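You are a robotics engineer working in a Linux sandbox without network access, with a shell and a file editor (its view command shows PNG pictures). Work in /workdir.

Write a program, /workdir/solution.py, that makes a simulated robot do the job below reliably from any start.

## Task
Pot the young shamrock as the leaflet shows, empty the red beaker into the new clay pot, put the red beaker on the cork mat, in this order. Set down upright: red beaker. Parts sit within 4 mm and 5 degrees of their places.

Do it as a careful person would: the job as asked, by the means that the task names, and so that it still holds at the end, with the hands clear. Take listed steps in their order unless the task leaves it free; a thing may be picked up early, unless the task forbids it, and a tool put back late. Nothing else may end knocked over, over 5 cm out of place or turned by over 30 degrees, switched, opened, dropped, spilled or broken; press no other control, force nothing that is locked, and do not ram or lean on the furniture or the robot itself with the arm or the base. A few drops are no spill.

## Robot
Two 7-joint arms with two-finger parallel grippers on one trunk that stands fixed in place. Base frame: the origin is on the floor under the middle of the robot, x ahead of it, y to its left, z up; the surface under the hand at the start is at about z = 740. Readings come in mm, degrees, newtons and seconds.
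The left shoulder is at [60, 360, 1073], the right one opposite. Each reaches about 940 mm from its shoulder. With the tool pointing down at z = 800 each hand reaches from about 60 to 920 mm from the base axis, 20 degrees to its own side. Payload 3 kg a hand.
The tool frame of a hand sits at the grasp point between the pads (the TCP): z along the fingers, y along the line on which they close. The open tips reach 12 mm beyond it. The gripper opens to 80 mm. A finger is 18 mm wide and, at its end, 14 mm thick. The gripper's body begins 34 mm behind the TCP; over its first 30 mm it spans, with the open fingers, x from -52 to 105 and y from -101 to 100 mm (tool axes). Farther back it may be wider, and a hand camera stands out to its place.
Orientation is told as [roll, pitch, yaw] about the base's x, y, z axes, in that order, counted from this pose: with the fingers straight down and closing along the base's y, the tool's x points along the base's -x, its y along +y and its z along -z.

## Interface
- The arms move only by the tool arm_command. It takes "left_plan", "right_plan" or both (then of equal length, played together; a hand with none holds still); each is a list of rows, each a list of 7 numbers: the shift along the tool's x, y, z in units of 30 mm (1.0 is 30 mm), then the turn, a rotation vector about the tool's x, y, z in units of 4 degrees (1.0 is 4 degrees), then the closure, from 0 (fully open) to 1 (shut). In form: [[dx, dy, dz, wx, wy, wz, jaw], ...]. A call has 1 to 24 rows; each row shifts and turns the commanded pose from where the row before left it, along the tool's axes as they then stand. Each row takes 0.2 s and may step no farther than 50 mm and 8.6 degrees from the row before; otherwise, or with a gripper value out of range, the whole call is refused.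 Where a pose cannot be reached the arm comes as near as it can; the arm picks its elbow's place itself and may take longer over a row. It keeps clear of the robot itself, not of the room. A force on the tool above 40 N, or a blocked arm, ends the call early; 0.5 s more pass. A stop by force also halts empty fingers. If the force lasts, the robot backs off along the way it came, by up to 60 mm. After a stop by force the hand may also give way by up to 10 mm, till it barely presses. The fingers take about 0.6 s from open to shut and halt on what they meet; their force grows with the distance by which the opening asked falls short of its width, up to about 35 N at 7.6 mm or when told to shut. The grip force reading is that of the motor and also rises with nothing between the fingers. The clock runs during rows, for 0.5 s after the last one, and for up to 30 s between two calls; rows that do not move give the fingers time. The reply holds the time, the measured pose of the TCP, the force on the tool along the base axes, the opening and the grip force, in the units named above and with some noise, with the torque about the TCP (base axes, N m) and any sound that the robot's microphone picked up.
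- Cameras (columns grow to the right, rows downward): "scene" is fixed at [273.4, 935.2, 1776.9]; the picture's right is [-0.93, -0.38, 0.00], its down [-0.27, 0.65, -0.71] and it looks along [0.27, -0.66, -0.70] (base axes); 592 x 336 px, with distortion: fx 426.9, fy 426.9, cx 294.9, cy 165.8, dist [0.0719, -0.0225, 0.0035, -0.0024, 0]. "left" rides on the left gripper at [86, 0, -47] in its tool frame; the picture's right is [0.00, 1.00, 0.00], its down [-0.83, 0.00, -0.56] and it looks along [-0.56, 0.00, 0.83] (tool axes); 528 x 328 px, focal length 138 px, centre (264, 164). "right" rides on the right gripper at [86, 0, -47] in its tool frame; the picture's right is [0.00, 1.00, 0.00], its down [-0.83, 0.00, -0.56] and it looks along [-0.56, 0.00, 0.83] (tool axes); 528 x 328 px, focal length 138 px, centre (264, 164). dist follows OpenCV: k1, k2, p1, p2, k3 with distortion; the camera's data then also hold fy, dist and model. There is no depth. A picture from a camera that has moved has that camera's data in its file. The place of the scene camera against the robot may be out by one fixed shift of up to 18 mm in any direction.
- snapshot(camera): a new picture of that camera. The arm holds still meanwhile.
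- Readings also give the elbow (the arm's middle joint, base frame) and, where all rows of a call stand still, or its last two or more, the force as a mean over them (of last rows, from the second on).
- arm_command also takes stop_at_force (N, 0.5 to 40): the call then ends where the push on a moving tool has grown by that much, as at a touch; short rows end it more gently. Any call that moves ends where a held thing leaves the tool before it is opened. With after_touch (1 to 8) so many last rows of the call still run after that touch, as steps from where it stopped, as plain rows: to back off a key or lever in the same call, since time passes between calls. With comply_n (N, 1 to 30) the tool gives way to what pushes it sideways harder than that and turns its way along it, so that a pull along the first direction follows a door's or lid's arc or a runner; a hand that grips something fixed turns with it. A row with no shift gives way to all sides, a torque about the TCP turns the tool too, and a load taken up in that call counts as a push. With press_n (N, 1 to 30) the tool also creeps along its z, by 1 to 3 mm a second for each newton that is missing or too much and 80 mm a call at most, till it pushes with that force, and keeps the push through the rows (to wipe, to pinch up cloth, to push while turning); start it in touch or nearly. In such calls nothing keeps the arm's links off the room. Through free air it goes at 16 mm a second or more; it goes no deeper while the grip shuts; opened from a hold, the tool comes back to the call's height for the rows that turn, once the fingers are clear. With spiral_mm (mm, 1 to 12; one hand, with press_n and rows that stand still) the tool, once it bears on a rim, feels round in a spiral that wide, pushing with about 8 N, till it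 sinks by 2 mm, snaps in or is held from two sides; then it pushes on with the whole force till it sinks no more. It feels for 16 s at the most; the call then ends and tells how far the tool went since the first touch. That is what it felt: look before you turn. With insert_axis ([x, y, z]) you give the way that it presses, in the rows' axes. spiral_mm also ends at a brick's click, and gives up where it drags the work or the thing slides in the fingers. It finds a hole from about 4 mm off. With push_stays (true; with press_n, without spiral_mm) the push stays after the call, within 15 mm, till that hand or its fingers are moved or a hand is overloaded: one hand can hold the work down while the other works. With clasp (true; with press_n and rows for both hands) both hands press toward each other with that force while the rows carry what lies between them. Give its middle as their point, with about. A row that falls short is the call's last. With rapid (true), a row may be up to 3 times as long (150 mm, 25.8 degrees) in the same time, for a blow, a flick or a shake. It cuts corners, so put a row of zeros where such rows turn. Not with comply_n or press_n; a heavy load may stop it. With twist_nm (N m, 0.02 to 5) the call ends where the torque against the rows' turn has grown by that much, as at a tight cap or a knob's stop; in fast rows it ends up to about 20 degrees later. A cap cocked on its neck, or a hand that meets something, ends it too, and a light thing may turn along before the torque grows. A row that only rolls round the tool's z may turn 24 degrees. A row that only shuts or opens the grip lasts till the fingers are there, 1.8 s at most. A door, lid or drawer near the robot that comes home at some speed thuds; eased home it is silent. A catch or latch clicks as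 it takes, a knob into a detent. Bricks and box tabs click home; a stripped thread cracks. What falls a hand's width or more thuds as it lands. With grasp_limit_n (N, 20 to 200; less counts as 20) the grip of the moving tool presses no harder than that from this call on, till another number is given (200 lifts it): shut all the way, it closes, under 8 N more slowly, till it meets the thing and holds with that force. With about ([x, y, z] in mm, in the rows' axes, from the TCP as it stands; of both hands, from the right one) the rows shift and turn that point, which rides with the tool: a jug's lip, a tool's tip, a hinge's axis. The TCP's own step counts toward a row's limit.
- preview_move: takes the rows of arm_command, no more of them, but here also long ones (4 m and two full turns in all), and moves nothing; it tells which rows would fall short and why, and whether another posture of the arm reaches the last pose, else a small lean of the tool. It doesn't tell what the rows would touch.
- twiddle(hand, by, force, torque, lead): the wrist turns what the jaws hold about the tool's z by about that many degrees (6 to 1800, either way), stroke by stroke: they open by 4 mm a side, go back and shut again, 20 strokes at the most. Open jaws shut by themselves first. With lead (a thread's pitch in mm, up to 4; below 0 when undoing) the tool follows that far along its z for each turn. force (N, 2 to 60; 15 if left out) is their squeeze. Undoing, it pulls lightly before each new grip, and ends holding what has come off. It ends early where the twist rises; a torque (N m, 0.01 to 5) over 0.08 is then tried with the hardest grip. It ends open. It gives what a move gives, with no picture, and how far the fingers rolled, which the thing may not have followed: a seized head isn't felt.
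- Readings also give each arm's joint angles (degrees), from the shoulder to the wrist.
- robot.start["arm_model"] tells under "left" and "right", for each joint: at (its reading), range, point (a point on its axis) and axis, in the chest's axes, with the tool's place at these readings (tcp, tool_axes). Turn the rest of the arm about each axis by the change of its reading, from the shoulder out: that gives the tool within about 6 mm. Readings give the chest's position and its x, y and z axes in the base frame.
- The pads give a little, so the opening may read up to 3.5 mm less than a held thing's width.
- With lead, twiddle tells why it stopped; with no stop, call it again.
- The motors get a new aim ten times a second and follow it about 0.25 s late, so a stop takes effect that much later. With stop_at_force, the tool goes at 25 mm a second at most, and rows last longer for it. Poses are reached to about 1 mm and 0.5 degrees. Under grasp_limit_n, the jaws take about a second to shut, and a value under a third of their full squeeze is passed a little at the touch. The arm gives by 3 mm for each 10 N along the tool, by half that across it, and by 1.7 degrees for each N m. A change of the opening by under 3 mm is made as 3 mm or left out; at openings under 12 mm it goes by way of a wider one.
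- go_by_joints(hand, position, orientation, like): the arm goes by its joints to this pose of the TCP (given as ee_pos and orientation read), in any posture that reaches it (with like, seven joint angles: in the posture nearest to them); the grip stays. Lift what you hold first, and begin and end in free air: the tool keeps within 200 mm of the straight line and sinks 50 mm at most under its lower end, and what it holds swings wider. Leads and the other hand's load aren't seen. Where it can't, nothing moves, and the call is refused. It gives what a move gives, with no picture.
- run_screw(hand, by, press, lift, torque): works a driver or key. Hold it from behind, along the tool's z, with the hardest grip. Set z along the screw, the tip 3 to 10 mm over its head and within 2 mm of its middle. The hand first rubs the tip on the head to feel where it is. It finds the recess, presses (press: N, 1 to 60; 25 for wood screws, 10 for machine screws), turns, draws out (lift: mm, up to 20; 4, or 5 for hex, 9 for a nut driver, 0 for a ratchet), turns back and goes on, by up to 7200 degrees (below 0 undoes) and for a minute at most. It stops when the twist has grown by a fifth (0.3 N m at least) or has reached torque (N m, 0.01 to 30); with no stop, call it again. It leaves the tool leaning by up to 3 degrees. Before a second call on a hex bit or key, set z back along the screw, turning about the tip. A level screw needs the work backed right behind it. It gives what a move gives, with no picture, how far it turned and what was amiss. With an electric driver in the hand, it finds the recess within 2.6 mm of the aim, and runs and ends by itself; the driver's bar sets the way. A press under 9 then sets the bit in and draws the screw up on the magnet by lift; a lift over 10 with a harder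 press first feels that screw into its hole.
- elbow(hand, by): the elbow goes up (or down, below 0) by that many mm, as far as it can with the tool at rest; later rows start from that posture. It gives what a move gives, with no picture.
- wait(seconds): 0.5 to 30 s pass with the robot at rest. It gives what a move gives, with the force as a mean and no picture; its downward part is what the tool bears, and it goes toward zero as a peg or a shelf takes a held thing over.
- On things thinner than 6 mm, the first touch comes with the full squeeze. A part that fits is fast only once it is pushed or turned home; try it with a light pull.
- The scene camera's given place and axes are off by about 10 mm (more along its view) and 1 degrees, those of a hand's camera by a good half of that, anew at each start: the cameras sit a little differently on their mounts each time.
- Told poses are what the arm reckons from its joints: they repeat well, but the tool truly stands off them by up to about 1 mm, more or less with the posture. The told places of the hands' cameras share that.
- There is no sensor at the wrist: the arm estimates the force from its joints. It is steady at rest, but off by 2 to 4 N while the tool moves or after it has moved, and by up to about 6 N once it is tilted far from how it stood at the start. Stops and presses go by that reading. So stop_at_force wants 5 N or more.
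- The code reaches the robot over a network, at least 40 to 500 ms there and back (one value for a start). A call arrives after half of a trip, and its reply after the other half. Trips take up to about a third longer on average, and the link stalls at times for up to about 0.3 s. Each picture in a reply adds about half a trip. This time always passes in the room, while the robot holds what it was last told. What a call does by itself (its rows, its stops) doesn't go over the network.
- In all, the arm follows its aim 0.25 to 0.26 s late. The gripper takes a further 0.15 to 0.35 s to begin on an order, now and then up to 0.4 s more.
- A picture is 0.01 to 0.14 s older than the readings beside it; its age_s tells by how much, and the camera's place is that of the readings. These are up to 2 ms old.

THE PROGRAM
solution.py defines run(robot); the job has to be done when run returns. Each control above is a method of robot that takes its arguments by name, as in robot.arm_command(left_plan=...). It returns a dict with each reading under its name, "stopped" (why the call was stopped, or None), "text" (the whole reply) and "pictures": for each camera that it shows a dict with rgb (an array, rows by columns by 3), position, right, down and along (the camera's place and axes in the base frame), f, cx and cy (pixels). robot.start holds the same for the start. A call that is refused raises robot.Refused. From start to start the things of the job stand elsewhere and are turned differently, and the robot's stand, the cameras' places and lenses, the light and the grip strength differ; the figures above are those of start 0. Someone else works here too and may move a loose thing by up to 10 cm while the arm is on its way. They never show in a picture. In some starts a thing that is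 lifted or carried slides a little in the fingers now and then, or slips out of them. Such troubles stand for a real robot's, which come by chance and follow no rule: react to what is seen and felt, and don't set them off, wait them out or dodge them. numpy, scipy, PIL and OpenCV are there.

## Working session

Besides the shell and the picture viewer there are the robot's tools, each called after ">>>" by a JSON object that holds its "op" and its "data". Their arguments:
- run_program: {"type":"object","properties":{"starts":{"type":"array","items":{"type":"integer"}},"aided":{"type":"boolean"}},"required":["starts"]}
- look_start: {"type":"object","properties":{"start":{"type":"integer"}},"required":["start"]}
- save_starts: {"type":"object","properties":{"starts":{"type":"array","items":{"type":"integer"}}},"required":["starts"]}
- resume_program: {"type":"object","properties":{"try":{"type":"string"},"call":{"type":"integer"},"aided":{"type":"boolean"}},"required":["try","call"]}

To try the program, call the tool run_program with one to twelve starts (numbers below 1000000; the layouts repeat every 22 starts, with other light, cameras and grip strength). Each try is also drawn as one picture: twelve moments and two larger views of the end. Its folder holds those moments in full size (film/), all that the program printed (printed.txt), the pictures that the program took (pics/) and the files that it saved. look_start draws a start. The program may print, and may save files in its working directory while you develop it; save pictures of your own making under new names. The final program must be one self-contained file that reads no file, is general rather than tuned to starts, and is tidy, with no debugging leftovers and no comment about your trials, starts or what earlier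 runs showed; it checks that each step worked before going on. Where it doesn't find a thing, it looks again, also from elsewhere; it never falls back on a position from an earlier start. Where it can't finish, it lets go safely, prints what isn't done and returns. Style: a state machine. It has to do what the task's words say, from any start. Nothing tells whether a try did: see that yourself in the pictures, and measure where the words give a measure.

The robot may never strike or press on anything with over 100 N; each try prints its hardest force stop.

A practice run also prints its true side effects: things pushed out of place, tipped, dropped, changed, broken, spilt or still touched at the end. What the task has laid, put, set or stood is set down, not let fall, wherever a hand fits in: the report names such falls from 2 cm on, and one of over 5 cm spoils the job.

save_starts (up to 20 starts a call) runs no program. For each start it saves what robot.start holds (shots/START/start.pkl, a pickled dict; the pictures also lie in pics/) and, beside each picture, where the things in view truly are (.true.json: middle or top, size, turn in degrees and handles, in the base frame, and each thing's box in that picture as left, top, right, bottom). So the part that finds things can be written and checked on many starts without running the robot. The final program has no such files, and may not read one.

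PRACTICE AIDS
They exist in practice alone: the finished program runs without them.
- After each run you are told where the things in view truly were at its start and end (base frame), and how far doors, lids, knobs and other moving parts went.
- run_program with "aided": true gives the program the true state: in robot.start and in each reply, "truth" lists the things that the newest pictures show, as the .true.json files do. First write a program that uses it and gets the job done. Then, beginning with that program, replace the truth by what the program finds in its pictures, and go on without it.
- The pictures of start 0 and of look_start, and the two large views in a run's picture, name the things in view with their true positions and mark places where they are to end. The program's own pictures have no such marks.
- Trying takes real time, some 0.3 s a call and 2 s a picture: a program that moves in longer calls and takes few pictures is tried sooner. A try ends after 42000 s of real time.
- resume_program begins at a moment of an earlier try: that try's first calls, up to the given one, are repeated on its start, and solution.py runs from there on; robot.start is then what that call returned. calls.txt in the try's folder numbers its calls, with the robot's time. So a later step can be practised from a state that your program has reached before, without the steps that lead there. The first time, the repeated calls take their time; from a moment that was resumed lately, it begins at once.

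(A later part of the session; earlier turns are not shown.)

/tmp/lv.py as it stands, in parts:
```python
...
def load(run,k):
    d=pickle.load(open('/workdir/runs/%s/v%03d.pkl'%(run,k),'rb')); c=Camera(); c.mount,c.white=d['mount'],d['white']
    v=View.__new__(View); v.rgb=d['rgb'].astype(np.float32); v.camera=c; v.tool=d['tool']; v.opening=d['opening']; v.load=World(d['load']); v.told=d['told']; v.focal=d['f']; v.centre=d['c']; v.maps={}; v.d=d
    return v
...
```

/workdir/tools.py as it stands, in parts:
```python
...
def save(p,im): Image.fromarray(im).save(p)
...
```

View /workdir/tmp/a.png

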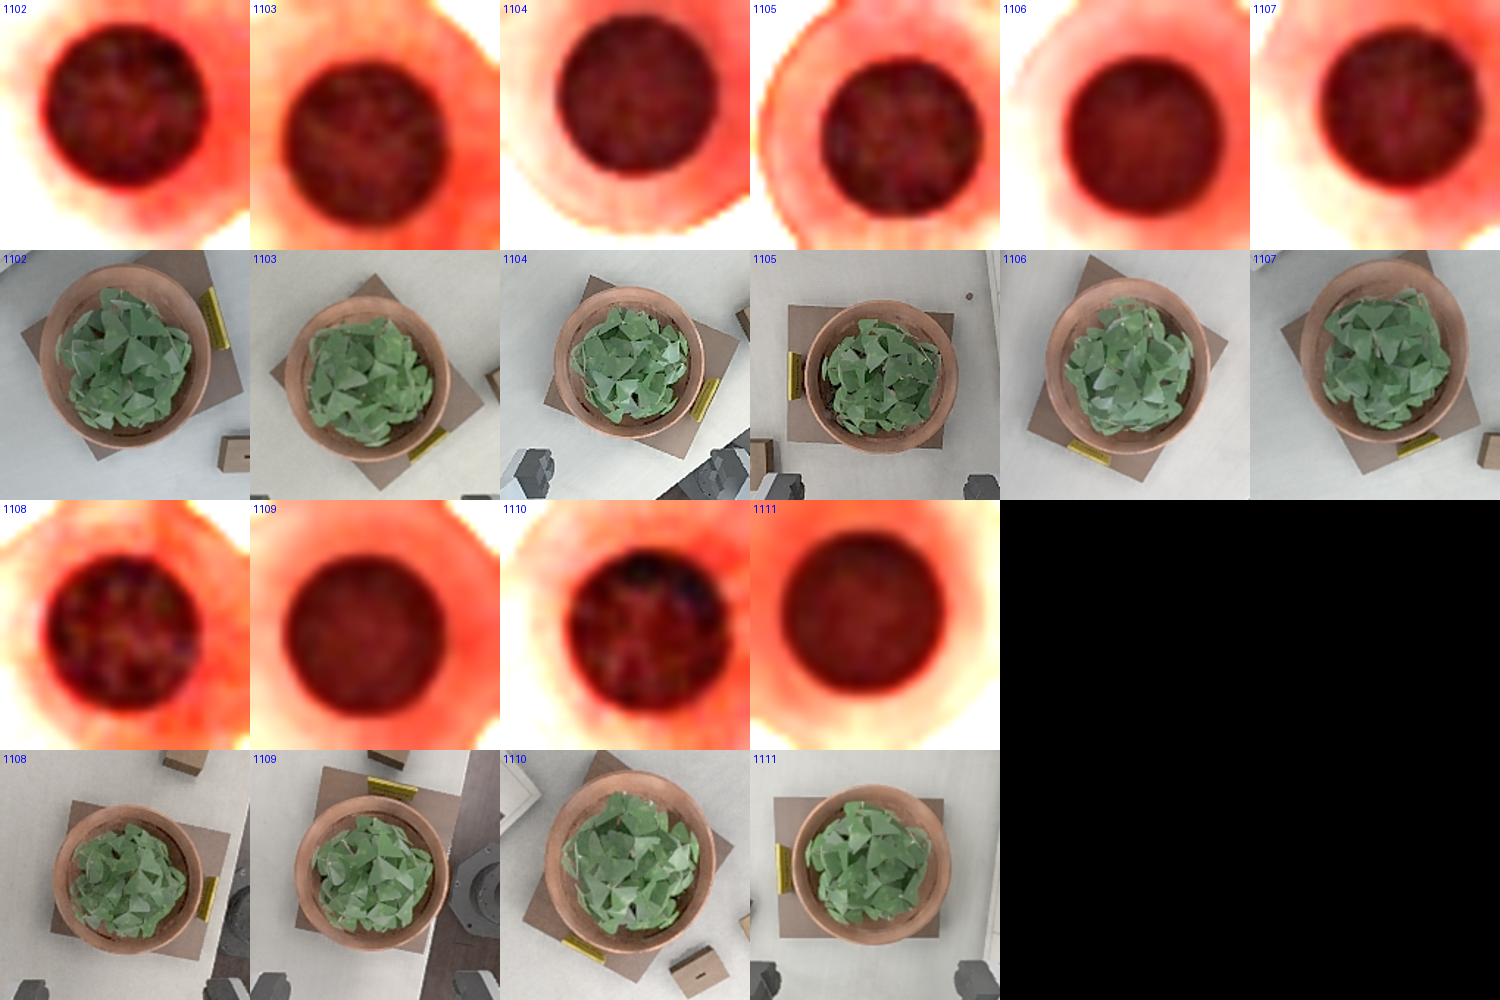

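```bash
cd /workdir && ls runs/203_start1110/pics/*.png | tail -14; tail -45 runs/203_start1110/calls.txt | cut -c1-170; cat src/50_job.py
```

```text
runs/203_start1110/pics/405_right.png
runs/203_start1110/pics/418_right.png
runs/203_start1110/pics/420_right.png
runs/203_start1110/pics/422_right.png
runs/203_start1110/pics/424_right.png
runs/203_start1110/pics/427_right.png
runs/203_start1110/pics/429_right.png
runs/203_start1110/pics/431_right.png
runs/203_start1110/pics/433_right.png
runs/203_start1110/pics/435_right.png
runs/203_start1110/pics/439_right.png
runs/203_start1110/pics/441_right.png
runs/203_start1110/pics/454_right.png
runs/203_start1110/pics/456_right.png
370 683.0 s arm_command
371 685.8 s arm_command
372 687.8 s go_by_joints
373 688.8 s arm_command
374 690.3 s arm_command
375 690.4 s snapshot
376 693.5 s arm_command
377 693.5 s snapshot
378 695.4 s arm_command
379 695.4 s snapshot
380 697.3 s arm_command
381 697.3 s snapshot
382 699.2 s arm_command
383 699.2 s snapshot
384 701.0 s arm_command
385 701.1 s snapshot
386 702.9 s arm_command
387 703.0 s snapshot
388 704.6 s arm_command
389 704.7 s snapshot
390 706.3 s arm_command
391 706.4 s snapshot
392 707.4 s arm_command
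393 709.4 s arm_command
394 710.9 s arm_command
395 711.0 s snapshot
396 712.2 s arm_command
397 712.2 s snapshot
398 713.3 s arm_command
399 715.2 s arm_command
400 716.4 s arm_command
401 717.5 s arm_command
402 718.5 s arm_command
403 719.6 s arm_command
404 720.8 s arm_command
405 722.7 s arm_command
406 725.5 s arm_command
407 727.6 s go_by_joints
408 728.5 s arm_command
409 730.0 s arm_command
410 730.0 s snapshot
411 732.8 s arm_command
412 733.0 s snapshot
413 734.2 s arm_command
414 737.2 s go_by_joints
# --------------------------------------------------------------------------------------------------------- job

STEPS = ("saucer", "pot", "drainage disc", "coir disc", "shamrock", "label", "soil", "soil", "beaker")

# What each part is aimed at while it is carried. The beaker hides its goals, so it goes by the last look at them.
BEARERS = {"saucer": ["stand"], "pot": ["stand", "saucer"], "drainage disc": ["stand", "pot"],
           "coir disc": ["stand", "pot"], "shamrock": ["stand", "pot"], "label": ["stand"], "soil": [], "beaker": []}

# How far a thing may sit from its place, how near those are brought that can be corrected, and in how many tries.
TOLERANCE, NEARLY, PATIENCE = 4.0, 20.0, 6
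AIMS = {"saucer": 2.0, "pot": 2.2, "drainage disc": 2.5, "coir disc": 2.2, "shamrock": 2.0, "label": 2.5, "beaker": 3.0}

# How far off its place a disc leaves no room for a nudge between itself and the wall, and may still lie in the pot.
CRAMPED, POTTED = 8.0, 50.0

# Where the left camera surveys the table from, with the hand's azimuth and lean; the right one mirrors it.
SURVEY = (((570, 330, 1080), 0, -8), ((700, 400, 1050), -80, -15), ((600, 60, 1080), -15, -15),
          ((720, -10, 1040), 75, -10), ((550, 200, 1010), -25, 12))
CLOSE_UPS = ((-50, 110, 180), (0, 0, 200), (-50, -110, 180))
PARKED = (430.0, 480.0, 1120.0)
LANDMARKS = ("saucer", "pot", "beaker", "stand", "mat")
TALL = ("saucer", "pot", "shamrock", "label", "beaker")

# The tool's axes that an empty hand may choose from.
STANCES = [leaning(azimuth, lean) for azimuth in range(0, 360, 20) for lean in (-28, -14, 0, 14)]

# Where the label's stem feels for its slot, along and across it.
DABS = ((0, 0), (0, 1.8), (0, -1.8), (0, 3.6), (0, -3.6), (2.5, 0), (-2.5, 0))

# The force that counts as a touch, and the darkness of soil.
TOUCH, SOIL = 7.0, 0.967


class Stuck(Exception):
    """The job cannot go on."""


class Job:
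    """The state machine. Each state is a method that returns the next state."""

    def __init__(self, robot):
        self.robot, self.readings = robot, dict(robot.start)
        self.arms = [Arm(robot, side, self.readings) for side in ("left", "right")]
        self.cameras = {arm: Camera() for arm in self.arms}
        self.world, self.ground, self.doubted = World(), None, set()
        self.todo, self.flaws, self.jolted = list(STEPS), [], False
        self.tries, self.alarms, self.stumbles, self.pours = Counter(), Counter(), 0, []
        self.arm = self.name = self.transfer = self.handling = self.asides = self.held = self.delivery = None

    def run(self):
        state = self.survey
        try:
            while state:
                state = state()
        except (Stuck, self.robot.Refused) as reason:
            print("Stopped:", reason)
            self.give_up()
        for arm in self.arms:
            self.park(arm)
        for line in self.flaws + [step + ": not done" for step in dict.fromkeys(self.todo)]:
            print(line)

    # States

    def survey(self):
        """Look over the table with both hands, calibrate their cameras and find every thing."""
        views = self.sweep()
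        for camera in self.cameras.values():
            camera.white = learn_white([view for view in views if view.camera is camera])
        for name in LANDMARKS:
            self.world[name] = search(name, views, self.world, margin=12)[0]
        fit(views, self.world, dict.fromkeys(LANDMARKS, RESTING), (8, 6, 4, 3, 2, 1.5), tuple(self.cameras.values()))
        missing = [name for name in [*SEARCHES, "drainage disc"] if name != "block" and not self.find(name, views)]
        for name in missing:
            self.world.pop(name, None)
        for name in missing:
            if name != "leaflet" and not self.seek(name):
                raise Stuck("cannot find the " + name)
        turns = [self.world["stand"] @ upright(yaw=yaw) for yaw in (0, 180)]
        self.world["stand"] = max(turns, key=lambda pose: darkness(views, self.world, apply(pose, SLOT[None])))
        self.ground = cv2.convexHull(np.vstack([apply(pose, SHAPES[name].skin)[:, :2]
                                                for name, pose in self.world.items()]).astype(np.float32))
        if not self.examine("shamrock"):
            self.doubted.add("shamrock")
        return self.locate

    def locate(self):
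        """Find again whatever is not where it was thought to be; what bears other things comes first."""
        while self.doubted:
            name = min(self.doubted, key=list(SHAPES).index)
            stacked = name in ("pot", *DISCS) and name in self.stack()
            if not (stacked and self.examine(name, "stand") or self.seek(name)):
                raise Stuck("cannot find the " + name)
            self.doubted.remove(name)
        return self.judge

    def judge(self):
        """A step is done when its thing has been seen in its place; one that is nearly there is tried again.

        After the shamrock has fallen on the pot, it is stood aside while the parts below its place are checked.
        """
        step, miss = self.todo[0], self.miss()
        final = miss < NEARLY and self.tries[step] >= PATIENCE
        if miss < (TOLERANCE if final else AIMS.get(step, TOLERANCE)):
            self.todo.pop(0)
        elif final:
            self.flaws.append("%s: %.0f mm off its place" % (self.todo.pop(0), miss))
        elif self.jolted and POTTED < miss < np.inf:
            self.todo[:0] = "pot", "coir disc"
        else:
            return self.choose
        self.jolted = False
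        return self.proceed

    def proceed(self):
        """Turn to the next step. A part that is in the stack already is measured afresh."""
        if not self.todo or self.todo[0] not in self.stack():
            return self.choose if self.todo else self.review
        self.doubted.add(self.todo[0])
        return self.locate

    def choose(self):
        """Plan the next transfer: the next step itself, or one that makes room for it."""
        step = self.todo[0]
        self.tries[step] += 1
        if self.tries[step] > 2 * PATIENCE:
            raise Stuck("too many tries at the " + step)
        if step == "saucer" and self.miss() < NEARLY:
            return self.press
        name, goals = self.task()
        self.transfer = self.plan(name, goals) or self.miss() > TOLERANCE and self.plan(name, goals, daring=True)
        if not self.transfer:
            if self.miss() > NEARLY:
                raise Stuck("no way to handle the " + step)
            self.tries[step] = PATIENCE
            return self.judge
        self.arm, self.name = self.transfer.arm, self.transfer.name
        self.asides = None if self.transfer.goals is goals else self.transfer.goals
        self.world[self.name], self.handling = self.transfer.start, handling_of(self.name, self.world)
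        return self.approach

    def approach(self):
        """Bring the open jaws round the thing by stages, looking at each whether it is still there."""
        arm, name, grip = self.arm, self.name, self.transfer.grip
        before, opening = backed(grip, STANDOFF), self.handling.gap
        rise = max(0.0, SHAPES[name].height + 12 - apply(before, gripper_points(opening))[:, 2].min())
        rise, up = (30.0, self.world[name][2, :3]) if toppled(name, self.world) else (rise, UP)
        stages = densified([shifted(before, up * rise), before, grip][int(rise < 5):], step=30)
        if not self.travel(arm, self.world[name] @ stages[0], self.transfer.joints, opening):
            return self.recover
        for stage in [*stages[1:], grip]:
            view = self.look(arm)
            self.watch(view)
            if (self.doubted or not self.confirm(name, view, faint=stage is grip)
                    or not arm.follow([self.world[name] @ stage], step=10, stop_at_force=TOUCH)):
                return self.recover
        return self.grasp

    def grasp(self):
        """Close the jaws and lift; their opening and the camera tell whether the thing is held."""
        arm, handling = self.arm, self.handling
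        arm.set_jaws(0, grasp_limit_n=handling.squeeze)
        if not handling.widths[0] < arm.opening < handling.widths[1]:
            return self.recover
        self.held = inverse(arm.pose) @ self.world[self.name] @ frame(UP * -SQUEEZED * (handling is RIGHTING))
        self.stumbles = 0
        if not arm.follow([shifted(arm.pose, UP * 24)], step=8):
            return self.recover
        view = self.look(arm)
        arm.slipped |= handling is HANDLING["shamrock"] and self.left_standing(view)
        return self.carry if self.weigh_up(view) else self.recover

    def carry(self):
        """Take the thing to just above its goal, and correct that by sight until both agree."""
        arm, name = self.arm, self.name
        bearers = BEARERS[self.todo[0]] if self.asides is None else ["block"] * (name == "label")
        for looks in range(6):
            if self.todo[0] == "soil" and self.asides is None and self.slid():
                return self.divert
            start = arm.pose @ self.held
            goals = self.task()[1] if self.asides is None else self.asides
            self.delivery = plan_delivery(arm, name, start, goals, self.world)
            if not self.delivery:
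                return self.divert
            if not arm.follow(self.delivery.path @ inverse(self.held), step=25, turn=5):
                return self.recover
            end = self.delivery.path[-1]
            distance, angle = apart(start, shifted(end, UP * (start - end)[2, 3]))
            if looks == 5 or looks and distance < 2.5 and angle < 2:
                uses = {"label": self.nudge, "pot": self.dump, "beaker": self.pour}
                return self.set_down if goals.shape[1] == 1 else uses[name]
            view = self.look(arm)
            if not self.weigh_up(view):
                return self.recover
            if not all(self.confirm(bearer, view) for bearer in bearers):
                if not self.seek(bearers[0]):
                    self.doubted.add(bearers[0])
                    return self.divert
                if "block" in bearers or name == "saucer" and not self.workable():
                    return self.divert

    def divert(self):
        """Head for a free spot: the thing has served its turn, or this grip will not do for its goal."""
        self.stumbles += 1
        self.asides = self.free_places()
        return self.carry if self.stumbles <= 6 else self.recover

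    def press(self):
        """Jiggle the saucer home with the fingertips. One that is wedged aslant looks shifted toward its high side."""
        saucer = self.world["saucer"] = upright(*place_of(self.world["saucer"])[:2], self.seat()[2, 3])
        above = place_of(saucer) + 34 * heading(bearing(place_of(saucer - self.seat()))) + UP * 22
        if self.go_to(np.array([backed(frame(above, axes), 12) for axes in STANCES]), opening=4):
            self.arm.follow([shifted(self.arm.pose, UP * -24)], step=1.5, stop_at_force=TOUCH)
            self.arm.follow([shifted(self.arm.pose, UP * -8)], step=0.6, shake=4.0)
            self.arm.follow([shifted(self.arm.pose, UP * STANDOFF)], step=10)
        self.name, self.asides = "saucer", None
        self.tries["saucer"] += PATIENCE // 2
        return self.check

    def nudge(self):
        """Lower the label's stem behind a disc, push, and draw back the same way."""
        arm = self.arm
        above, behind, home = np.array([self.delivery.path[-1], *self.delivery.goal]) @ inverse(self.held)
        if arm.follow([behind], step=5, stop_at_force=TOUCH):
            arm.follow([home], step=1)
            arm.follow([behind], step=2)
        self.doubted.add(self.todo[0])
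        return self.divert if arm.follow([above], step=10) else self.recover

    def dump(self):
        """Shake the discs out of the pot onto the table, and start afresh from the pot."""
        tools = self.delivery.goal @ inverse(self.held)
        dumped = (self.arm.follow(tools[:-2], step=15, turn=4) and self.arm.follow(tools[-2:], linger=10, shake=4.0)
                  and self.arm.follow(shifted(tools[::-1], UP * 60), step=15, turn=4))
        for disc in DISCS[:DISCS.index(self.todo[0]) + 1]:
            self.world[disc] = upright(*place_of(self.delivery.goal[0])[:2], TABLE)
            self.doubted.add(disc)
        self.todo, self.asides = list(STEPS[STEPS.index("pot"):]), None
        self.tries = Counter(dump=self.tries["dump"] + 1)
        return self.carry if dumped else self.recover

    def pour(self):
        """Tip the beaker slowly, shaking it, with its lip between the leaves and the rim, and right it again.

        A tipped beaker may slide toward the leaves, so it goes by short moves and is measured after each.
        """
        def move(poses, **options):
            return self.arm.follow(poses @ inverse(self.held), **options) and self.weigh_up(self.look(self.arm))

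        goal, first, emptying = self.delivery.goal, len(LEAD_IN), self.todo[1] != "soil"
        legs = goal[first + 1:None if emptying else HALF + 1].reshape(-1, LEG // 2, 4, 4)
        poured = (move(goal[:first], step=15, turn=4) and move(goal[first:first + 1], step=5, turn=1.5)
                  and all(move(leg, linger=3.4, shake=4.5) for leg in legs))
        if poured:
            if emptying:
                # Crumbs that cling to the wall have to be thrown off it. Steep strokes keep them aimed at the pot.
< truncated lines 316-422 >
...< PATIENCE and not self.workable()
        astray = step in DISCS and TOLERANCE < self.miss() < POTTED and self.tries["dump"] < 3
        stubborn = astray and (self.miss() > CRAMPED or self.tries[step] >= PATIENCE)
        loose = [thing for thing in reversed(self.todo) if thing not in ("soil", "label")]
        if self.jolted or toppled(name, world):
            return plan_step(arms, name, free_placings(arms, name, world, ground, True), world, ground, [*loose, name])
        return (awkward and plan_stand(arms, world, ground)
                or stubborn and plan_dump(arms, world, ground)
                or plan_step(arms, name, goals, world, ground, loose)
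                or astray and not stubborn and plan_dump(arms, world, ground))

    def free_places(self):
        """The goals of putting the held thing aside."""
        world = self.world.moved(self.name, self.arm.pose @ self.held)
        return free_placings([self.arm], self.name, world, self.ground, self.handling is RAISING)

    # Looking

    def look(self, arm):
        picture = self.robot.snapshot(camera=arm.side)["pictures"][arm.side]
        load = World({self.name: arm.pose @ self.held} if self.held is not None and arm is self.arm else {})
        return View(picture, self.cameras[arm], arm.pose, arm.opening, load)

    def sweep(self):
        """Pictures of the whole table."""
        views = []
        for arm in self.arms:
            for eye, azimuth, lean in SURVEY:
                axes = leaning(azimuth * arm.outward, lean)
                tool = frame(np.multiply(eye, (1, arm.outward, 1)) - axes @ LENS, axes)
                self.travel(arm, tool, arm.chain.solve(tool[None])[0][0])
                views.append(self.look(arm))
        return views

    def look_from(self, eye, target):
        """A picture from a given place, as a list that is empty if no hand gets there."""
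        tools = [frame(eye - axes @ LENS, axes) for axes in STANCES if (axes @ GAZE) @ unit(target - eye) > 0.925]
        return [self.look(self.arm)] if self.go_to(np.array(tools)) else []

    def find(self, name, views, region=TABLE_REGION, base=TABLE):
        """Search the views for a thing that stands at some height. True if it is found."""
        if name == "drainage disc":
            result = fit_holes(views, region, frame(UP * base))
            found = result.support > 0.65
        else:
            pose, score = search(name, views, self.world, LEAFLET_REGION if name == "leaflet" else region, base)
            pose = shifted(pose, UP * LABEL_RISE * (name == "label" and base == TABLE))
            result = fit(views, self.world.moved(name, pose), {name: RESTING})[name]
            found = score > 0.3 and (result.support > SURE or name in ("shamrock", "leaflet"))
        if found:
            self.note(name, result.pose)
        return found

    def note(self, name, pose):
        """Enter a thing's new pose, and take along what it bears or belongs to."""
        if name in ("stand", "block") and name in self.world:
            pose = pose @ upright(yaw=180 * (abs(wrapped(yaw_of(pose) - yaw_of(self.world[name]))) > 90))
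        if name in ROUND and name in self.world:
            pose = pose @ upright(yaw=yaw_of(self.world[name]) - yaw_of(pose))
        if name in self.world and "stand" in self.world and name in (stack := self.stack()):
            change = pose @ inverse(self.world[name])
            self.world.update({part: change @ self.world[part] for part in stack[stack.index(name):]})
        if name == "label" and (name not in self.world or apart(self.world[name], self.world["block"])[0] < 10):
            pose = pose @ upright(yaw=180 * (yaw_of(pose) > 0))
            self.world["block"] = shifted(pose, UP * -LABEL_RISE)
        self.world[name] = pose

    def confirm(self, name, view, faint=False):
        """False if a view shows that a thing is not where it is thought to be; else its pose is refined."""
        result = measure(name, view, self.world.without(*view.load))
        if result.count < FEW or toppled(name, self.world) or name == "shamrock" and result.pose[2, 3] > TABLE + 20:
            return True
        near = np.linalg.norm(place_of(result.pose - self.world[name])) < 7
        if near and result.support > (0.7 if name == "stand" else SURE):
            # Seen at a slant, holes tell too little of their distance to go by.
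            self.note(name, self.world[name] if name == "drainage disc" else result.pose)
            return True
        return near and faint and result.support > GONE or not self.alarm(name)

    def alarm(self, name):
        """Whether to heed a view that misses a thing: one found again and again in one step is just hard to see."""
        self.alarms[len(self.todo), name] += 1
        return self.alarms[len(self.todo), name] <= 2

    def watch(self, view):
        """Doubt the tall things on the table that a view shows to be gone."""
        for name in set(TALL) & set(self.world) - {self.name, *self.stack()}:
            if np.linalg.norm(place_of(self.world[name]) - view.eye) < 400:
                result = fit_leaves(view, self.world) if name == "shamrock" else measure(name, view, self.world)
                if result.count >= FEW and result.support < GONE and self.alarm(name):
                    self.doubted.add(name)

    def examine(self, name, *bearers):
        """Measure a thing, and those that bear it, from close above; the list of views is empty if it is not there."""
        _, across, axis, foot = self.world[name][:3].T
        eye = foot + (axis * FOLIAGE_EYE if name == "shamrock" else UP * (SHAPES[name].height + 190))
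        for view in self.look_from(eye - 130 * across * (name == "label"), foot):
            self.watch(view)
            self.doubted.update(bearer for bearer in bearers if not self.confirm(bearer, view))
            result = (fit_foliage(view, self.world[name]) if name == "shamrock"
                      else measure(name, view, self.world, RESTING))
            if result.support > SURE:
                self.note(name, result.pose)
                return [view]
        return []

    def seek(self, name):
        """Look for a thing round its last place, then all over the table. True if it is found."""
        def found(views, region, base=TABLE):
            if name not in LYING:
                return self.inspect(name, views, region) if name in ROUND else self.find(name, views, region, base)
            standing = self.find(name, views, region, base) and self.examine(name)
            if base == TABLE:
                return standing or self.inspect(name, views, region)
            # Higher up, it stands straight only in its seat.
            return standing and name in self.stack()

        if name in self.world:
            views, last = [], self.world[name]
            for side in (1, -1):
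                views += self.look_round(place_of(last), side)
                familiar = views and name != "shamrock" and (name not in ROUND or name in self.stack())
                # No search finds the mat under the beaker, so its outline is looked for farther round.
                result = familiar and measure(name, views[-1], self.world, RESTING if name == "mat" else NUDGED)
                if result and result.count >= FEW and result.support > 0.75:
                    # A glance past a load is too coarse for small corrections.
                    if self.held is None or np.linalg.norm(place_of(result.pose - last)) > 5:
                        self.note(name, result.pose)
                    return True
            if views and (last[2, 3] > TABLE + 3 and found(views, surroundings(last, 140), last[2, 3])
                          or found(views, surroundings(last, 240))):
                return True
        return self.held is None and found(self.sweep(), TABLE_REGION)

    def inspect(self, name, views, region):
        """Look from three sides at the likeliest place of a thing that may have fallen. True if it is there."""
        place = place_of(fit_holes(views, region, frame(UP * TABLE)).pose if name == "drainage disc"
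                         else search(name, views, World(), region)[0])
        views = [view for eye in CLOSE_UPS for view in self.look_from(place + eye + UP * SHAPES[name].height, place)]
        rest = self.world.without(name, *self.doubted)
        fitter = {"shamrock": fit_toppled, "label": fit_label}.get(name, partial(fit_fallen, name))
        result = views and fitter(views, rest, place)
        if not result or result.support <= 0.65:
            return False
        self.note(name, result.pose)
        # A shamrock that only leans is taken by a tuft, so its turn has to be known as well.
        return name != "shamrock" or handling_of(name, self.world) is RIGHTING or self.examine(name)

    def look_round(self, target, side):
        """A picture of a place from one side, as a list that is empty if no hand gets there."""
        if self.held is None:
            return self.look_from(target + (-130, 70 * side, 320), target)
        arm = self.arm
        delivery = plan_peek(arm, self.name, arm.pose @ self.held, target, side, self.world)
        return [self.look(arm)] if delivery and arm.follow(delivery.path @ inverse(self.held)) else []

    def weigh_up(self, view):
        """Measure how the thing sits in the hand. False if it is not there."""
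        name, handling = self.name, self.handling
        if not self.holding() or handling is RIGHTING:
            return self.holding()
        # The shamrock hangs loosely, and stands up on its foot again when it is let go.
        pivot = view.load[name] if name == "shamrock" else view.tool
        result = fit_brim(view) if name == "beaker" else measure(name, view, view.load, handling.play, pivot)
        # The label may be seen at so flat an angle that only a clear slide tells more than the grip does.
        if result.support > SURE and (name != "label" or apart(result.pose, view.load[name])[0] > 3):
            unturned = frame(place_of(result.pose), view.load[name][:3, :3])
            self.held = inverse(view.tool) @ (unturned if name == "shamrock" else result.pose)
        return True

    def left_standing(self, view):
        """Whether the jaws have slid up to the tips of the leaves instead of lifting the shamrock."""
        lifted, stood = (measure(self.name, view, World({self.name: pose}), self.handling.play, pose).support
                         for pose in (view.load[self.name], self.world[self.name]))
        return stood > max(lifted + 0.1, SURE)

    def slid(self):
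        """Whether the thing has moved far from where it was gripped."""
        return apart(self.held, inverse(self.transfer.grip))[0] > 4

    # Moving

    def go_to(self, tools, opening=80):
        """Take either empty hand to one of some poses. True if one got there."""
        for arm in sorted(self.arms, key=lambda arm: (arm is not self.arm, -arm.outward * tools[0, 1, 3])):
            choice = plan_pose(arm, tools, opening, self.world)
            if choice and self.travel(arm, *choice, opening):
                return True
        return False

    def travel(self, arm, tool, joints, opening=80):
        """Take an empty hand to a pose, straight if that is free and else from above. True if it got there."""
        for other in self.arms:
            if other is not arm:
                self.park(other)
        self.arm, arm.closure = arm, 1 - opening / 80
        way = densified([arm.pose, tool])
        posture = passable(arm, arm.joints, way, self.world)
        if (posture is None or posture_change(posture, joints) > 0.8
                or self.world.clearance(way, gripper_points(80), 40.0).min() < 25):
            high = aloft(tool)
            arm.follow([aloft(arm.pose)])
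            posture = passable(arm, joints, [tool, high], World())
            if posture is None or not arm.swing(high, posture):
                return False
            return arm.follow([shifted(tool, UP * min(90, (high - tool)[2, 3]))]) and arm.follow(
                [tool], step=8, stop_at_force=TOUCH)
        return arm.follow([tool], step=45, turn=8)

    def feel_for_slot(self, tool):
        """Dab the label's stem round its slot. The tool's goal, moved over to where the stem went in; or None."""
        arm = self.arm
        for dab in DABS:
            aim = shifted(tool, self.delivery.goal[0, :3, :2] @ dab)
            arm.follow([shifted(aim, UP * 18)], step=5)
            arm.follow([shifted(aim, UP * 8)], step=1.5, stop_at_force=TOUCH - 1)
            if not self.holding() or (arm.pose - tool)[2, 3] < 11:
                return shifted(tool, place_of(arm.pose - tool) * (1, 1, 0))
            arm.follow([shifted(arm.pose, UP * 5)], step=5)
        return None

    def park(self, arm):
        tool = frame(np.multiply(PARKED, (1, arm.outward, 1)), POINTING_DOWN)
        if apart(arm.pose, tool)[0] > 20:
            arm.follow([aloft(arm.pose)])
            arm.swing(tool, arm.chain.solve(tool[None])[0][0])

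    def release(self):
        """Open the jaws and draw back. Leaves that are wedged on a finger keep the jaws apart, and are shaken off."""
        arm, gripped = self.arm, self.arm.closure == 1
        for opening in self.handling.release if gripped else ():
            arm.set_jaws(opening)
        self.held = None
        arm.follow([backed(arm.pose, STANDOFF)], step=10)
        for _ in range(8 if gripped and self.handling is RIGHTING else 0):
            arm.set_jaws(0)
            wedged = arm.opening > 10
            arm.set_jaws(80)
            if not wedged:
                break
            arm.follow([arm.pose], linger=8, shake=15.0)

    def let_go(self):
        """Lower whatever is still held until it rests or the open hand would fit no deeper, and release it."""
        arm, name = self.arm, self.name
        if self.held is not None:
            load = arm.pose @ self.held
            self.world[name] = self.world.settled(name, load)
            if not arm.slipped and arm.opening > 1:
                way = densified([arm.pose, shifted(arm.pose, UP * (self.world[name] - load)[2, 3])], step=3)
                gaps = self.world.without(name).clearance(way, gripper_points(self.handling.release[-1]))
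                arm.follow([way[np.append(gaps[1:] < 1, True).argmax()]], step=5, stop_at_force=TOUCH)
        self.release()

    def holding(self):
        return self.held is not None and not self.arm.slipped and self.arm.opening > self.handling.widths[0] - 2

    def give_up(self):
        """Put whatever is still held down on a free spot."""
        if self.holding():
            load = self.arm.pose @ self.held
            delivery = plan_delivery(self.arm, self.name, load, self.free_places(), self.world)
            if delivery:
                self.arm.follow(delivery.path @ inverse(self.held))
            self.let_go()


def run(robot):
    Job(robot).run()
```

```bash
cd /workdir && sed -n 214,335p src/50_job.py; grep -n "def jerk" -A22 src/20_arm.py; tail -45 runs/203_start1110/calls.txt | head -0; tail -n 90 runs/203_start1110/calls.txt | cut -c1-60 | tail -45
```

```text
            self.arm.follow([shifted(self.arm.pose, UP * -8)], step=0.6, shake=4.0)
            self.arm.follow([shifted(self.arm.pose, UP * STANDOFF)], step=10)
        self.name, self.asides = "saucer", None
        self.tries["saucer"] += PATIENCE // 2
        return self.check

    def nudge(self):
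        """Lower the label's stem behind a disc, push, and draw back the same way."""
        arm = self.arm
        above, behind, home = np.array([self.delivery.path[-1], *self.delivery.goal]) @ inverse(self.held)
        if arm.follow([behind], step=5, stop_at_force=TOUCH):
            arm.follow([home], step=1)
            arm.follow([behind], step=2)
        self.doubted.add(self.todo[0])
        return self.divert if arm.follow([above], step=10) else self.recover

    def dump(self):
        """Shake the discs out of the pot onto the table, and start afresh from the pot."""
        tools = self.delivery.goal @ inverse(self.held)
        dumped = (self.arm.follow(tools[:-2], step=15, turn=4) and self.arm.follow(tools[-2:], linger=10, shake=4.0)
                  and self.arm.follow(shifted(tools[::-1], UP * 60), step=15, turn=4))
        for disc in DISCS[:DISCS.index(self.todo[0]) + 1]:
            self.world[disc] = upright(*place_of(self.delivery.goal[0])[:2], TABLE)
            self.doubted.add(disc)
        self.todo, self.asides = list(STEPS[STEPS.index("pot"):]), None
        self.tries = Counter(dump=self.tries["dump"] + 1)
        return self.carry if dumped else self.recover

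    def pour(self):
        """Tip the beaker slowly, shaking it, with its lip between the leaves and the rim, and right it again.

        A tipped beaker may slide toward the leaves, so it goes by short moves and is measured after each.
        """
        def move(poses, **options):
            return self.arm.follow(poses @ inverse(self.held), **options) and self.weigh_up(self.look(self.arm))

        goal, first, emptying = self.delivery.goal, len(LEAD_IN), self.todo[1] != "soil"
        legs = goal[first + 1:None if emptying else HALF + 1].reshape(-1, LEG // 2, 4, 4)
        poured = (move(goal[:first], step=15, turn=4) and move(goal[first:first + 1], step=5, turn=1.5)
                  and all(move(leg, linger=3.4, shake=4.5) for leg in legs))
        if poured:
            if emptying:
                # Crumbs that cling to the wall have to be thrown off it. Steep strokes keep them aimed at the pot.
                self.arm.jerk(48 * unit(UP - goal[-1, :3, 2]), 3)
            self.robot.wait(seconds=1.0)
            self.todo.pop(0)
            self.pours.append(goal)
        reached = np.argmin([apart(self.arm.pose @ self.held, pose)[1] for pose in goal])
        # The way back needs only one pass along the rim. An empty beaker takes it higher up, clear of the heap.
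        swept = STAGES[reached::-1, 3] < 1
        back = goal[reached::-1][~swept | np.logical_and.accumulate(swept)]
        rise = 0 if self.todo[0] == "soil" else 40
        return self.carry if move(shifted(back, UP * rise), step=10, turn=3.5) and poured else self.recover

    def set_down(self):
        """Lower the thing until it rests, let go and draw back."""
        arm, name, goal = self.arm, self.name, self.delivery.goal[0]
        level = (self.seat() if self.asides is None else self.asides[0, 0])[2, 3]
        overshoot = 1.5 * (goal[2, 3] < level + 1 and name != "shamrock")
        tool, lying = goal @ inverse(self.held), goal[2, 2] < 0.5
        aim = self.feel_for_slot(tool) if name == "label" and not lying else tool
        if aim is not None:
            arm.follow([shifted(aim, UP * -overshoot)], step=5, stop_at_force=TOUCH)
        if not self.holding():
            return self.recover
        if (arm.pose - tool)[2, 3] > (20 if name == "shamrock" else 4) and self.stumbles < 6:
            self.stumbles += 1
            arm.follow([shifted(arm.pose, UP * 20)], step=10)
            return self.carry
        self.world[name] = upright(*place_of(goal)[:2], level, yaw_of(goal))
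        self.release()
        if lying:
            self.doubted.add(name)
        return self.locate if lying else self.check

    def check(self):
        """Measure where the thing has come to rest. The floor of the beaker shows red if the soil is out."""
        bearers = [] if self.asides is not None else ["mat" if self.name == "beaker" else "stand"]
        views = self.examine(self.name, *bearers)
        if not views:
            self.doubted.add(self.name)
        elif self.todo == ["beaker"] and darkness(views, self.world, apply(self.world["beaker"], ring(12, 6))) > SOIL:
            if len(self.pours) < 3:
                self.todo.insert(0, "soil")
            else:
                self.flaws.append("soil: some seems to be left in the beaker")
        return self.locate

    def recover(self):
        """A move was cut short. With the thing still in hand, find another way; else draw back and look again."""
        if self.holding():
            self.stumbles += 1
            if self.stumbles < 6:
                return self.carry if self.stumbles < 3 else self.divert
        dropped = self.held is not None and self.name == self.todo[0] == "shamrock"
        self.let_go()
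        self.jolted |= dropped and self.miss() < 2 * SHAPES["pot"].radius
        self.doubted.add(self.name)
        return self.locate

    def review(self):
        """Make sure that the pour has left the shamrock in its place; with soil round it, it cannot be moved again."""
        if not (self.examine("shamrock", "stand")
                and apart(self.world["shamrock"], self.world["stand"] @ SEATS["shamrock"])[0] < TOLERANCE):
            self.flaws.append("shamrock: seems to be off its place after the pour")

    # What the states share: goals

    def seat(self):
        """The place of the thing of the present step; a part of the stack also keeps near to the one below it."""
        step = self.todo[0]
        if step not in SEATS:
            return shifted(self.world["mat"], UP * SHAPES["mat"].height)
        seat = self.world["stand"] @ SEATS[step]
        below = seat if step in ("saucer", "label") else self.world[STEPS[STEPS.index(step) - 1]]
        return shifted(seat, place_of(below - seat) * (1, 1, 0) / 3)

    def stack(self):
        """The stand and the parts that it bears, from the bottom up."""
        return ["stand"] + [part for part, seat in SEATS.items()
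                            if part in self.world and apart(self.world[part], self.world["stand"] @ seat)[0] < NEARLY]

167:    def jerk(self, offset, times):
168-        """Throw the tool by an offset and straight back, so many times."""
169-        shift = self.pose[:3, :3].T @ offset / 30
170-        self.command([[*(sense * shift).tolist(), 0.0, 0.0, 0.0, self.closure] for sense in (1, -1) * times])
171-
172-    def swing(self, pose, joints):
173-        """Go by the joints to a pose, in the posture nearest to the given one. True if the tool got there."""
174-        angles = Rotation.from_matrix(pose[:3, :3] @ POINTING_DOWN).as_euler("xyz", degrees=True)
175-        try:
176-            self.readings.update(self.robot.go_by_joints(hand=self.side, position=place_of(pose).tolist(),
177-                                                         orientation=angles.tolist(),
178-                                                         like=np.degrees(joints).tolist()))
179-        except self.robot.Refused:
180-            return False
181-        distance, angle = apart(self.pose, pose)
182-        return distance < 8 and angle < 4
183-
184-    def set_jaws(self, opening, **options):
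185-        self.closure = float(np.clip(1 - opening / 80, 0.0, 1.0))
186-        self.command([[0.0] * 6 + [self.closure]], **options)
187-        self.slipped = False
188-
189-
370 683.0 s arm_command
371 685.8 s arm_command
372 687.8 s go_by_joints
373 688.8 s arm_command
374 690.3 s arm_command
375 690.4 s snapshot
376 693.5 s arm_command
377 693.5 s snapshot
378 695.4 s arm_command
379 695.4 s snapshot
380 697.3 s arm_command
381 697.3 s snapshot
382 699.2 s arm_command
383 699.2 s snapshot
384 701.0 s arm_command
385 701.1 s snapshot
386 702.9 s arm_command
387 703.0 s snapshot
388 704.6 s arm_command
389 704.7 s snapshot
390 706.3 s arm_command
391 706.4 s snapshot
392 707.4 s arm_command
393 709.4 s arm_command
394 710.9 s arm_command
395 711.0 s snapshot
396 712.2 s arm_command
397 712.2 s snapshot
398 713.3 s arm_command
399 715.2 s arm_command
400 716.4 s arm_command
401 717.5 s arm_command
402 718.5 s arm_command
403 719.6 s arm_command
404 720.8 s arm_command
405 722.7 s arm_command
406 725.5 s arm_command
407 727.6 s go_by_joints
408 728.5 s arm_command
409 730.0 s arm_command
410 730.0 s snapshot
411 732.8 s arm_command
412 733.0 s snapshot
413 734.2 s arm_command
414 737.2 s go_by_joints
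```

```bash
cd /workdir && cat > /tmp/m1110.py <<'E'
import glob,sys
from PIL import Image, ImageDraw
import numpy as np
r=sys.argv[1]
F=sorted(glob.glob(r+'/pics/*.png'))[-int(sys.argv[2]):]
W=Image.new('RGB',(4*396,246*((len(F)+3)//4)))
for k,f in enumerate(F):
    c=Image.open(f).convert('RGB').resize((396,246)); ImageDraw.Draw(c).text((3,3),f.split('/')[-1],fill=(0,0,255))
    W.paste(c,(k%4*396,k//4*246))
W.save('/workdir/tmp/b.png')
E
python3 /tmp/m1110.py runs/203_start1110 20
```

```text
(no output)
```

View /workdir/tmp/b.png

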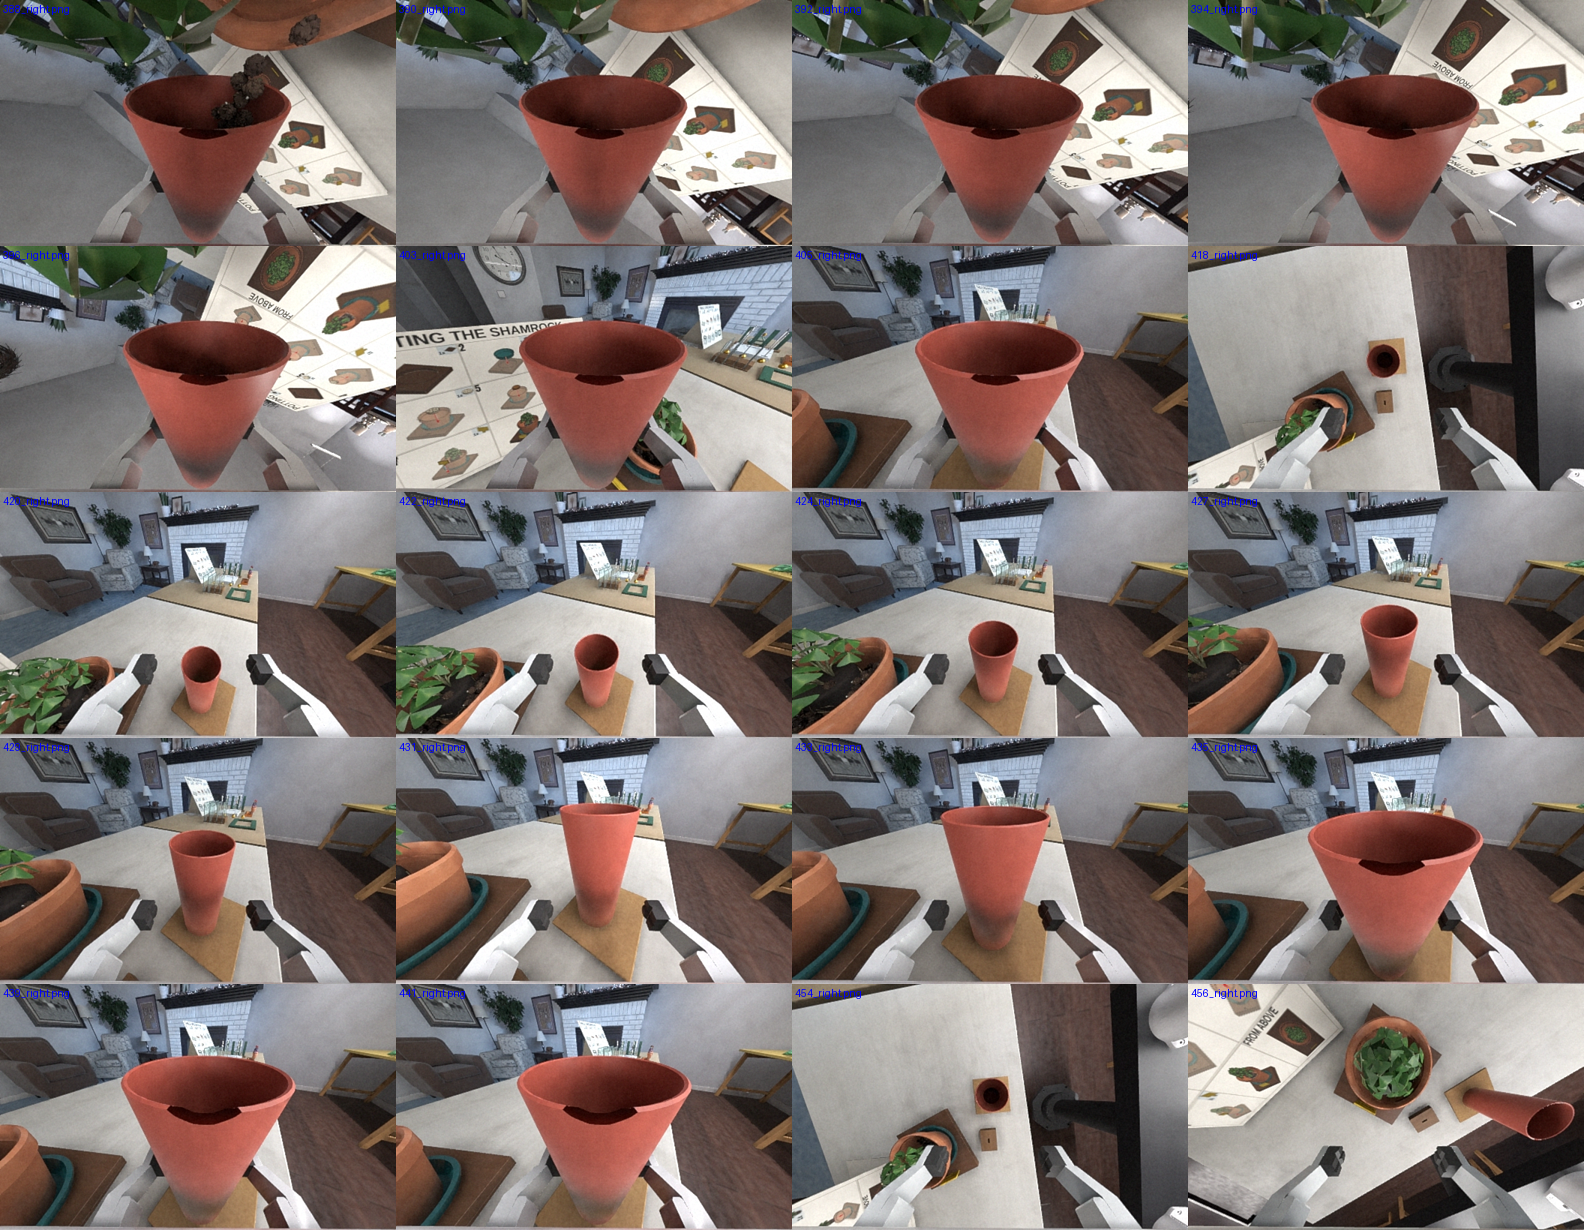

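```bash
cd /workdir && cat > /tmp/z1110.py <<'E'
import json,sys
from PIL import Image, ImageDraw
import numpy as np, cv2
F=sys.argv[1:]
W=Image.new('RGB',(400*len(F),800))
for k,f in enumerate(F):
    im=Image.open(f).convert('RGB'); d=json.load(open(f[:-4]+'.json'))
    p=np.array([0,0,-1.]); u=d['cx']+d['f']*(p@d['right'])/(p@d['along']); v=d['cy']+d['f']*(p@d['down'])/(p@d['along'])
    h=18
    c=im.crop((int(u-h),int(v-h),int(u+h),int(v+h)))
    a=np.array(c).astype(np.float32)
    print(f,np.median(a[12:24,12:24].reshape(-1,3),0))
    a1=a*110/np.median(a[12:24,12:24,0])
    W.paste(Image.fromarray(a1.clip(0,255).astype(np.uint8)).resize((400,400),Image.NEAREST),(400*k,0))
    a2=cv2.GaussianBlur(a1,(0,0),0.8)
    W.paste(Image.fromarray(a2.clip(0,255).astype(np.uint8)).resize((400,400),Image.BICUBIC),(400*k,400))
W.save('/workdir/tmp/b.png')
E
python3 /tmp/z1110.py runs/203_start1110/pics/418_right.png runs/203_start1110/pics/454_right.png $(ls runs/203_start1108/pics/*.png | tail -2 | head -1)  $(ls runs/203_start1102/pics/*.png | tail -2 | head -1); grep -n "def darkness" -A14 src/30_eyes.py
```

```text
runs/203_start1110/pics/418_right.png [11.  2.  1.]
runs/203_start1110/pics/454_right.png [15.   2.5  1. ]
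runs/203_start1108/pics/385_right.png [11.  2.  2.]
runs/203_start1102/pics/352_right.png [7.5 2.  1. ]
303:def darkness(views, world, points):
304-    """How dark some points look in red, against the table, in the views that show them; 0 if none does."""
305-    levels = np.concatenate([view.sample(view.rgb[..., 0], view.shown(points, world)) / view.camera.white[0]
306-                             for view in views])
307-    return 1 - np.median(levels) if len(levels) else 0.0
308-
309-
310-def fit_holes(views, region, ground):
311-    """The drainage disc's pose in a region of a plane, from its seven holes: its colour is too like the table's."""
312-    grid, patch = grid_of(region, 1.0), raised(grid_of([(-19, 20)] * 2, 1.0), 0)
313-    fits = []
314-    for view in views:
315-        pixels = view.project(apply(ground, raised(grid, SHAPES["drainage disc"].height))).astype(np.float32)
316-        plan = np.log(cv2.remap(view.rgb[..., 1], pixels, None, cv2.INTER_LINEAR) + 5)
317-        spread = np.sqrt(np.abs(cv2.blur(plan ** 2, (39, 39)) - cv2.blur(plan, (39, 39)) ** 2) + 1e-4)
```

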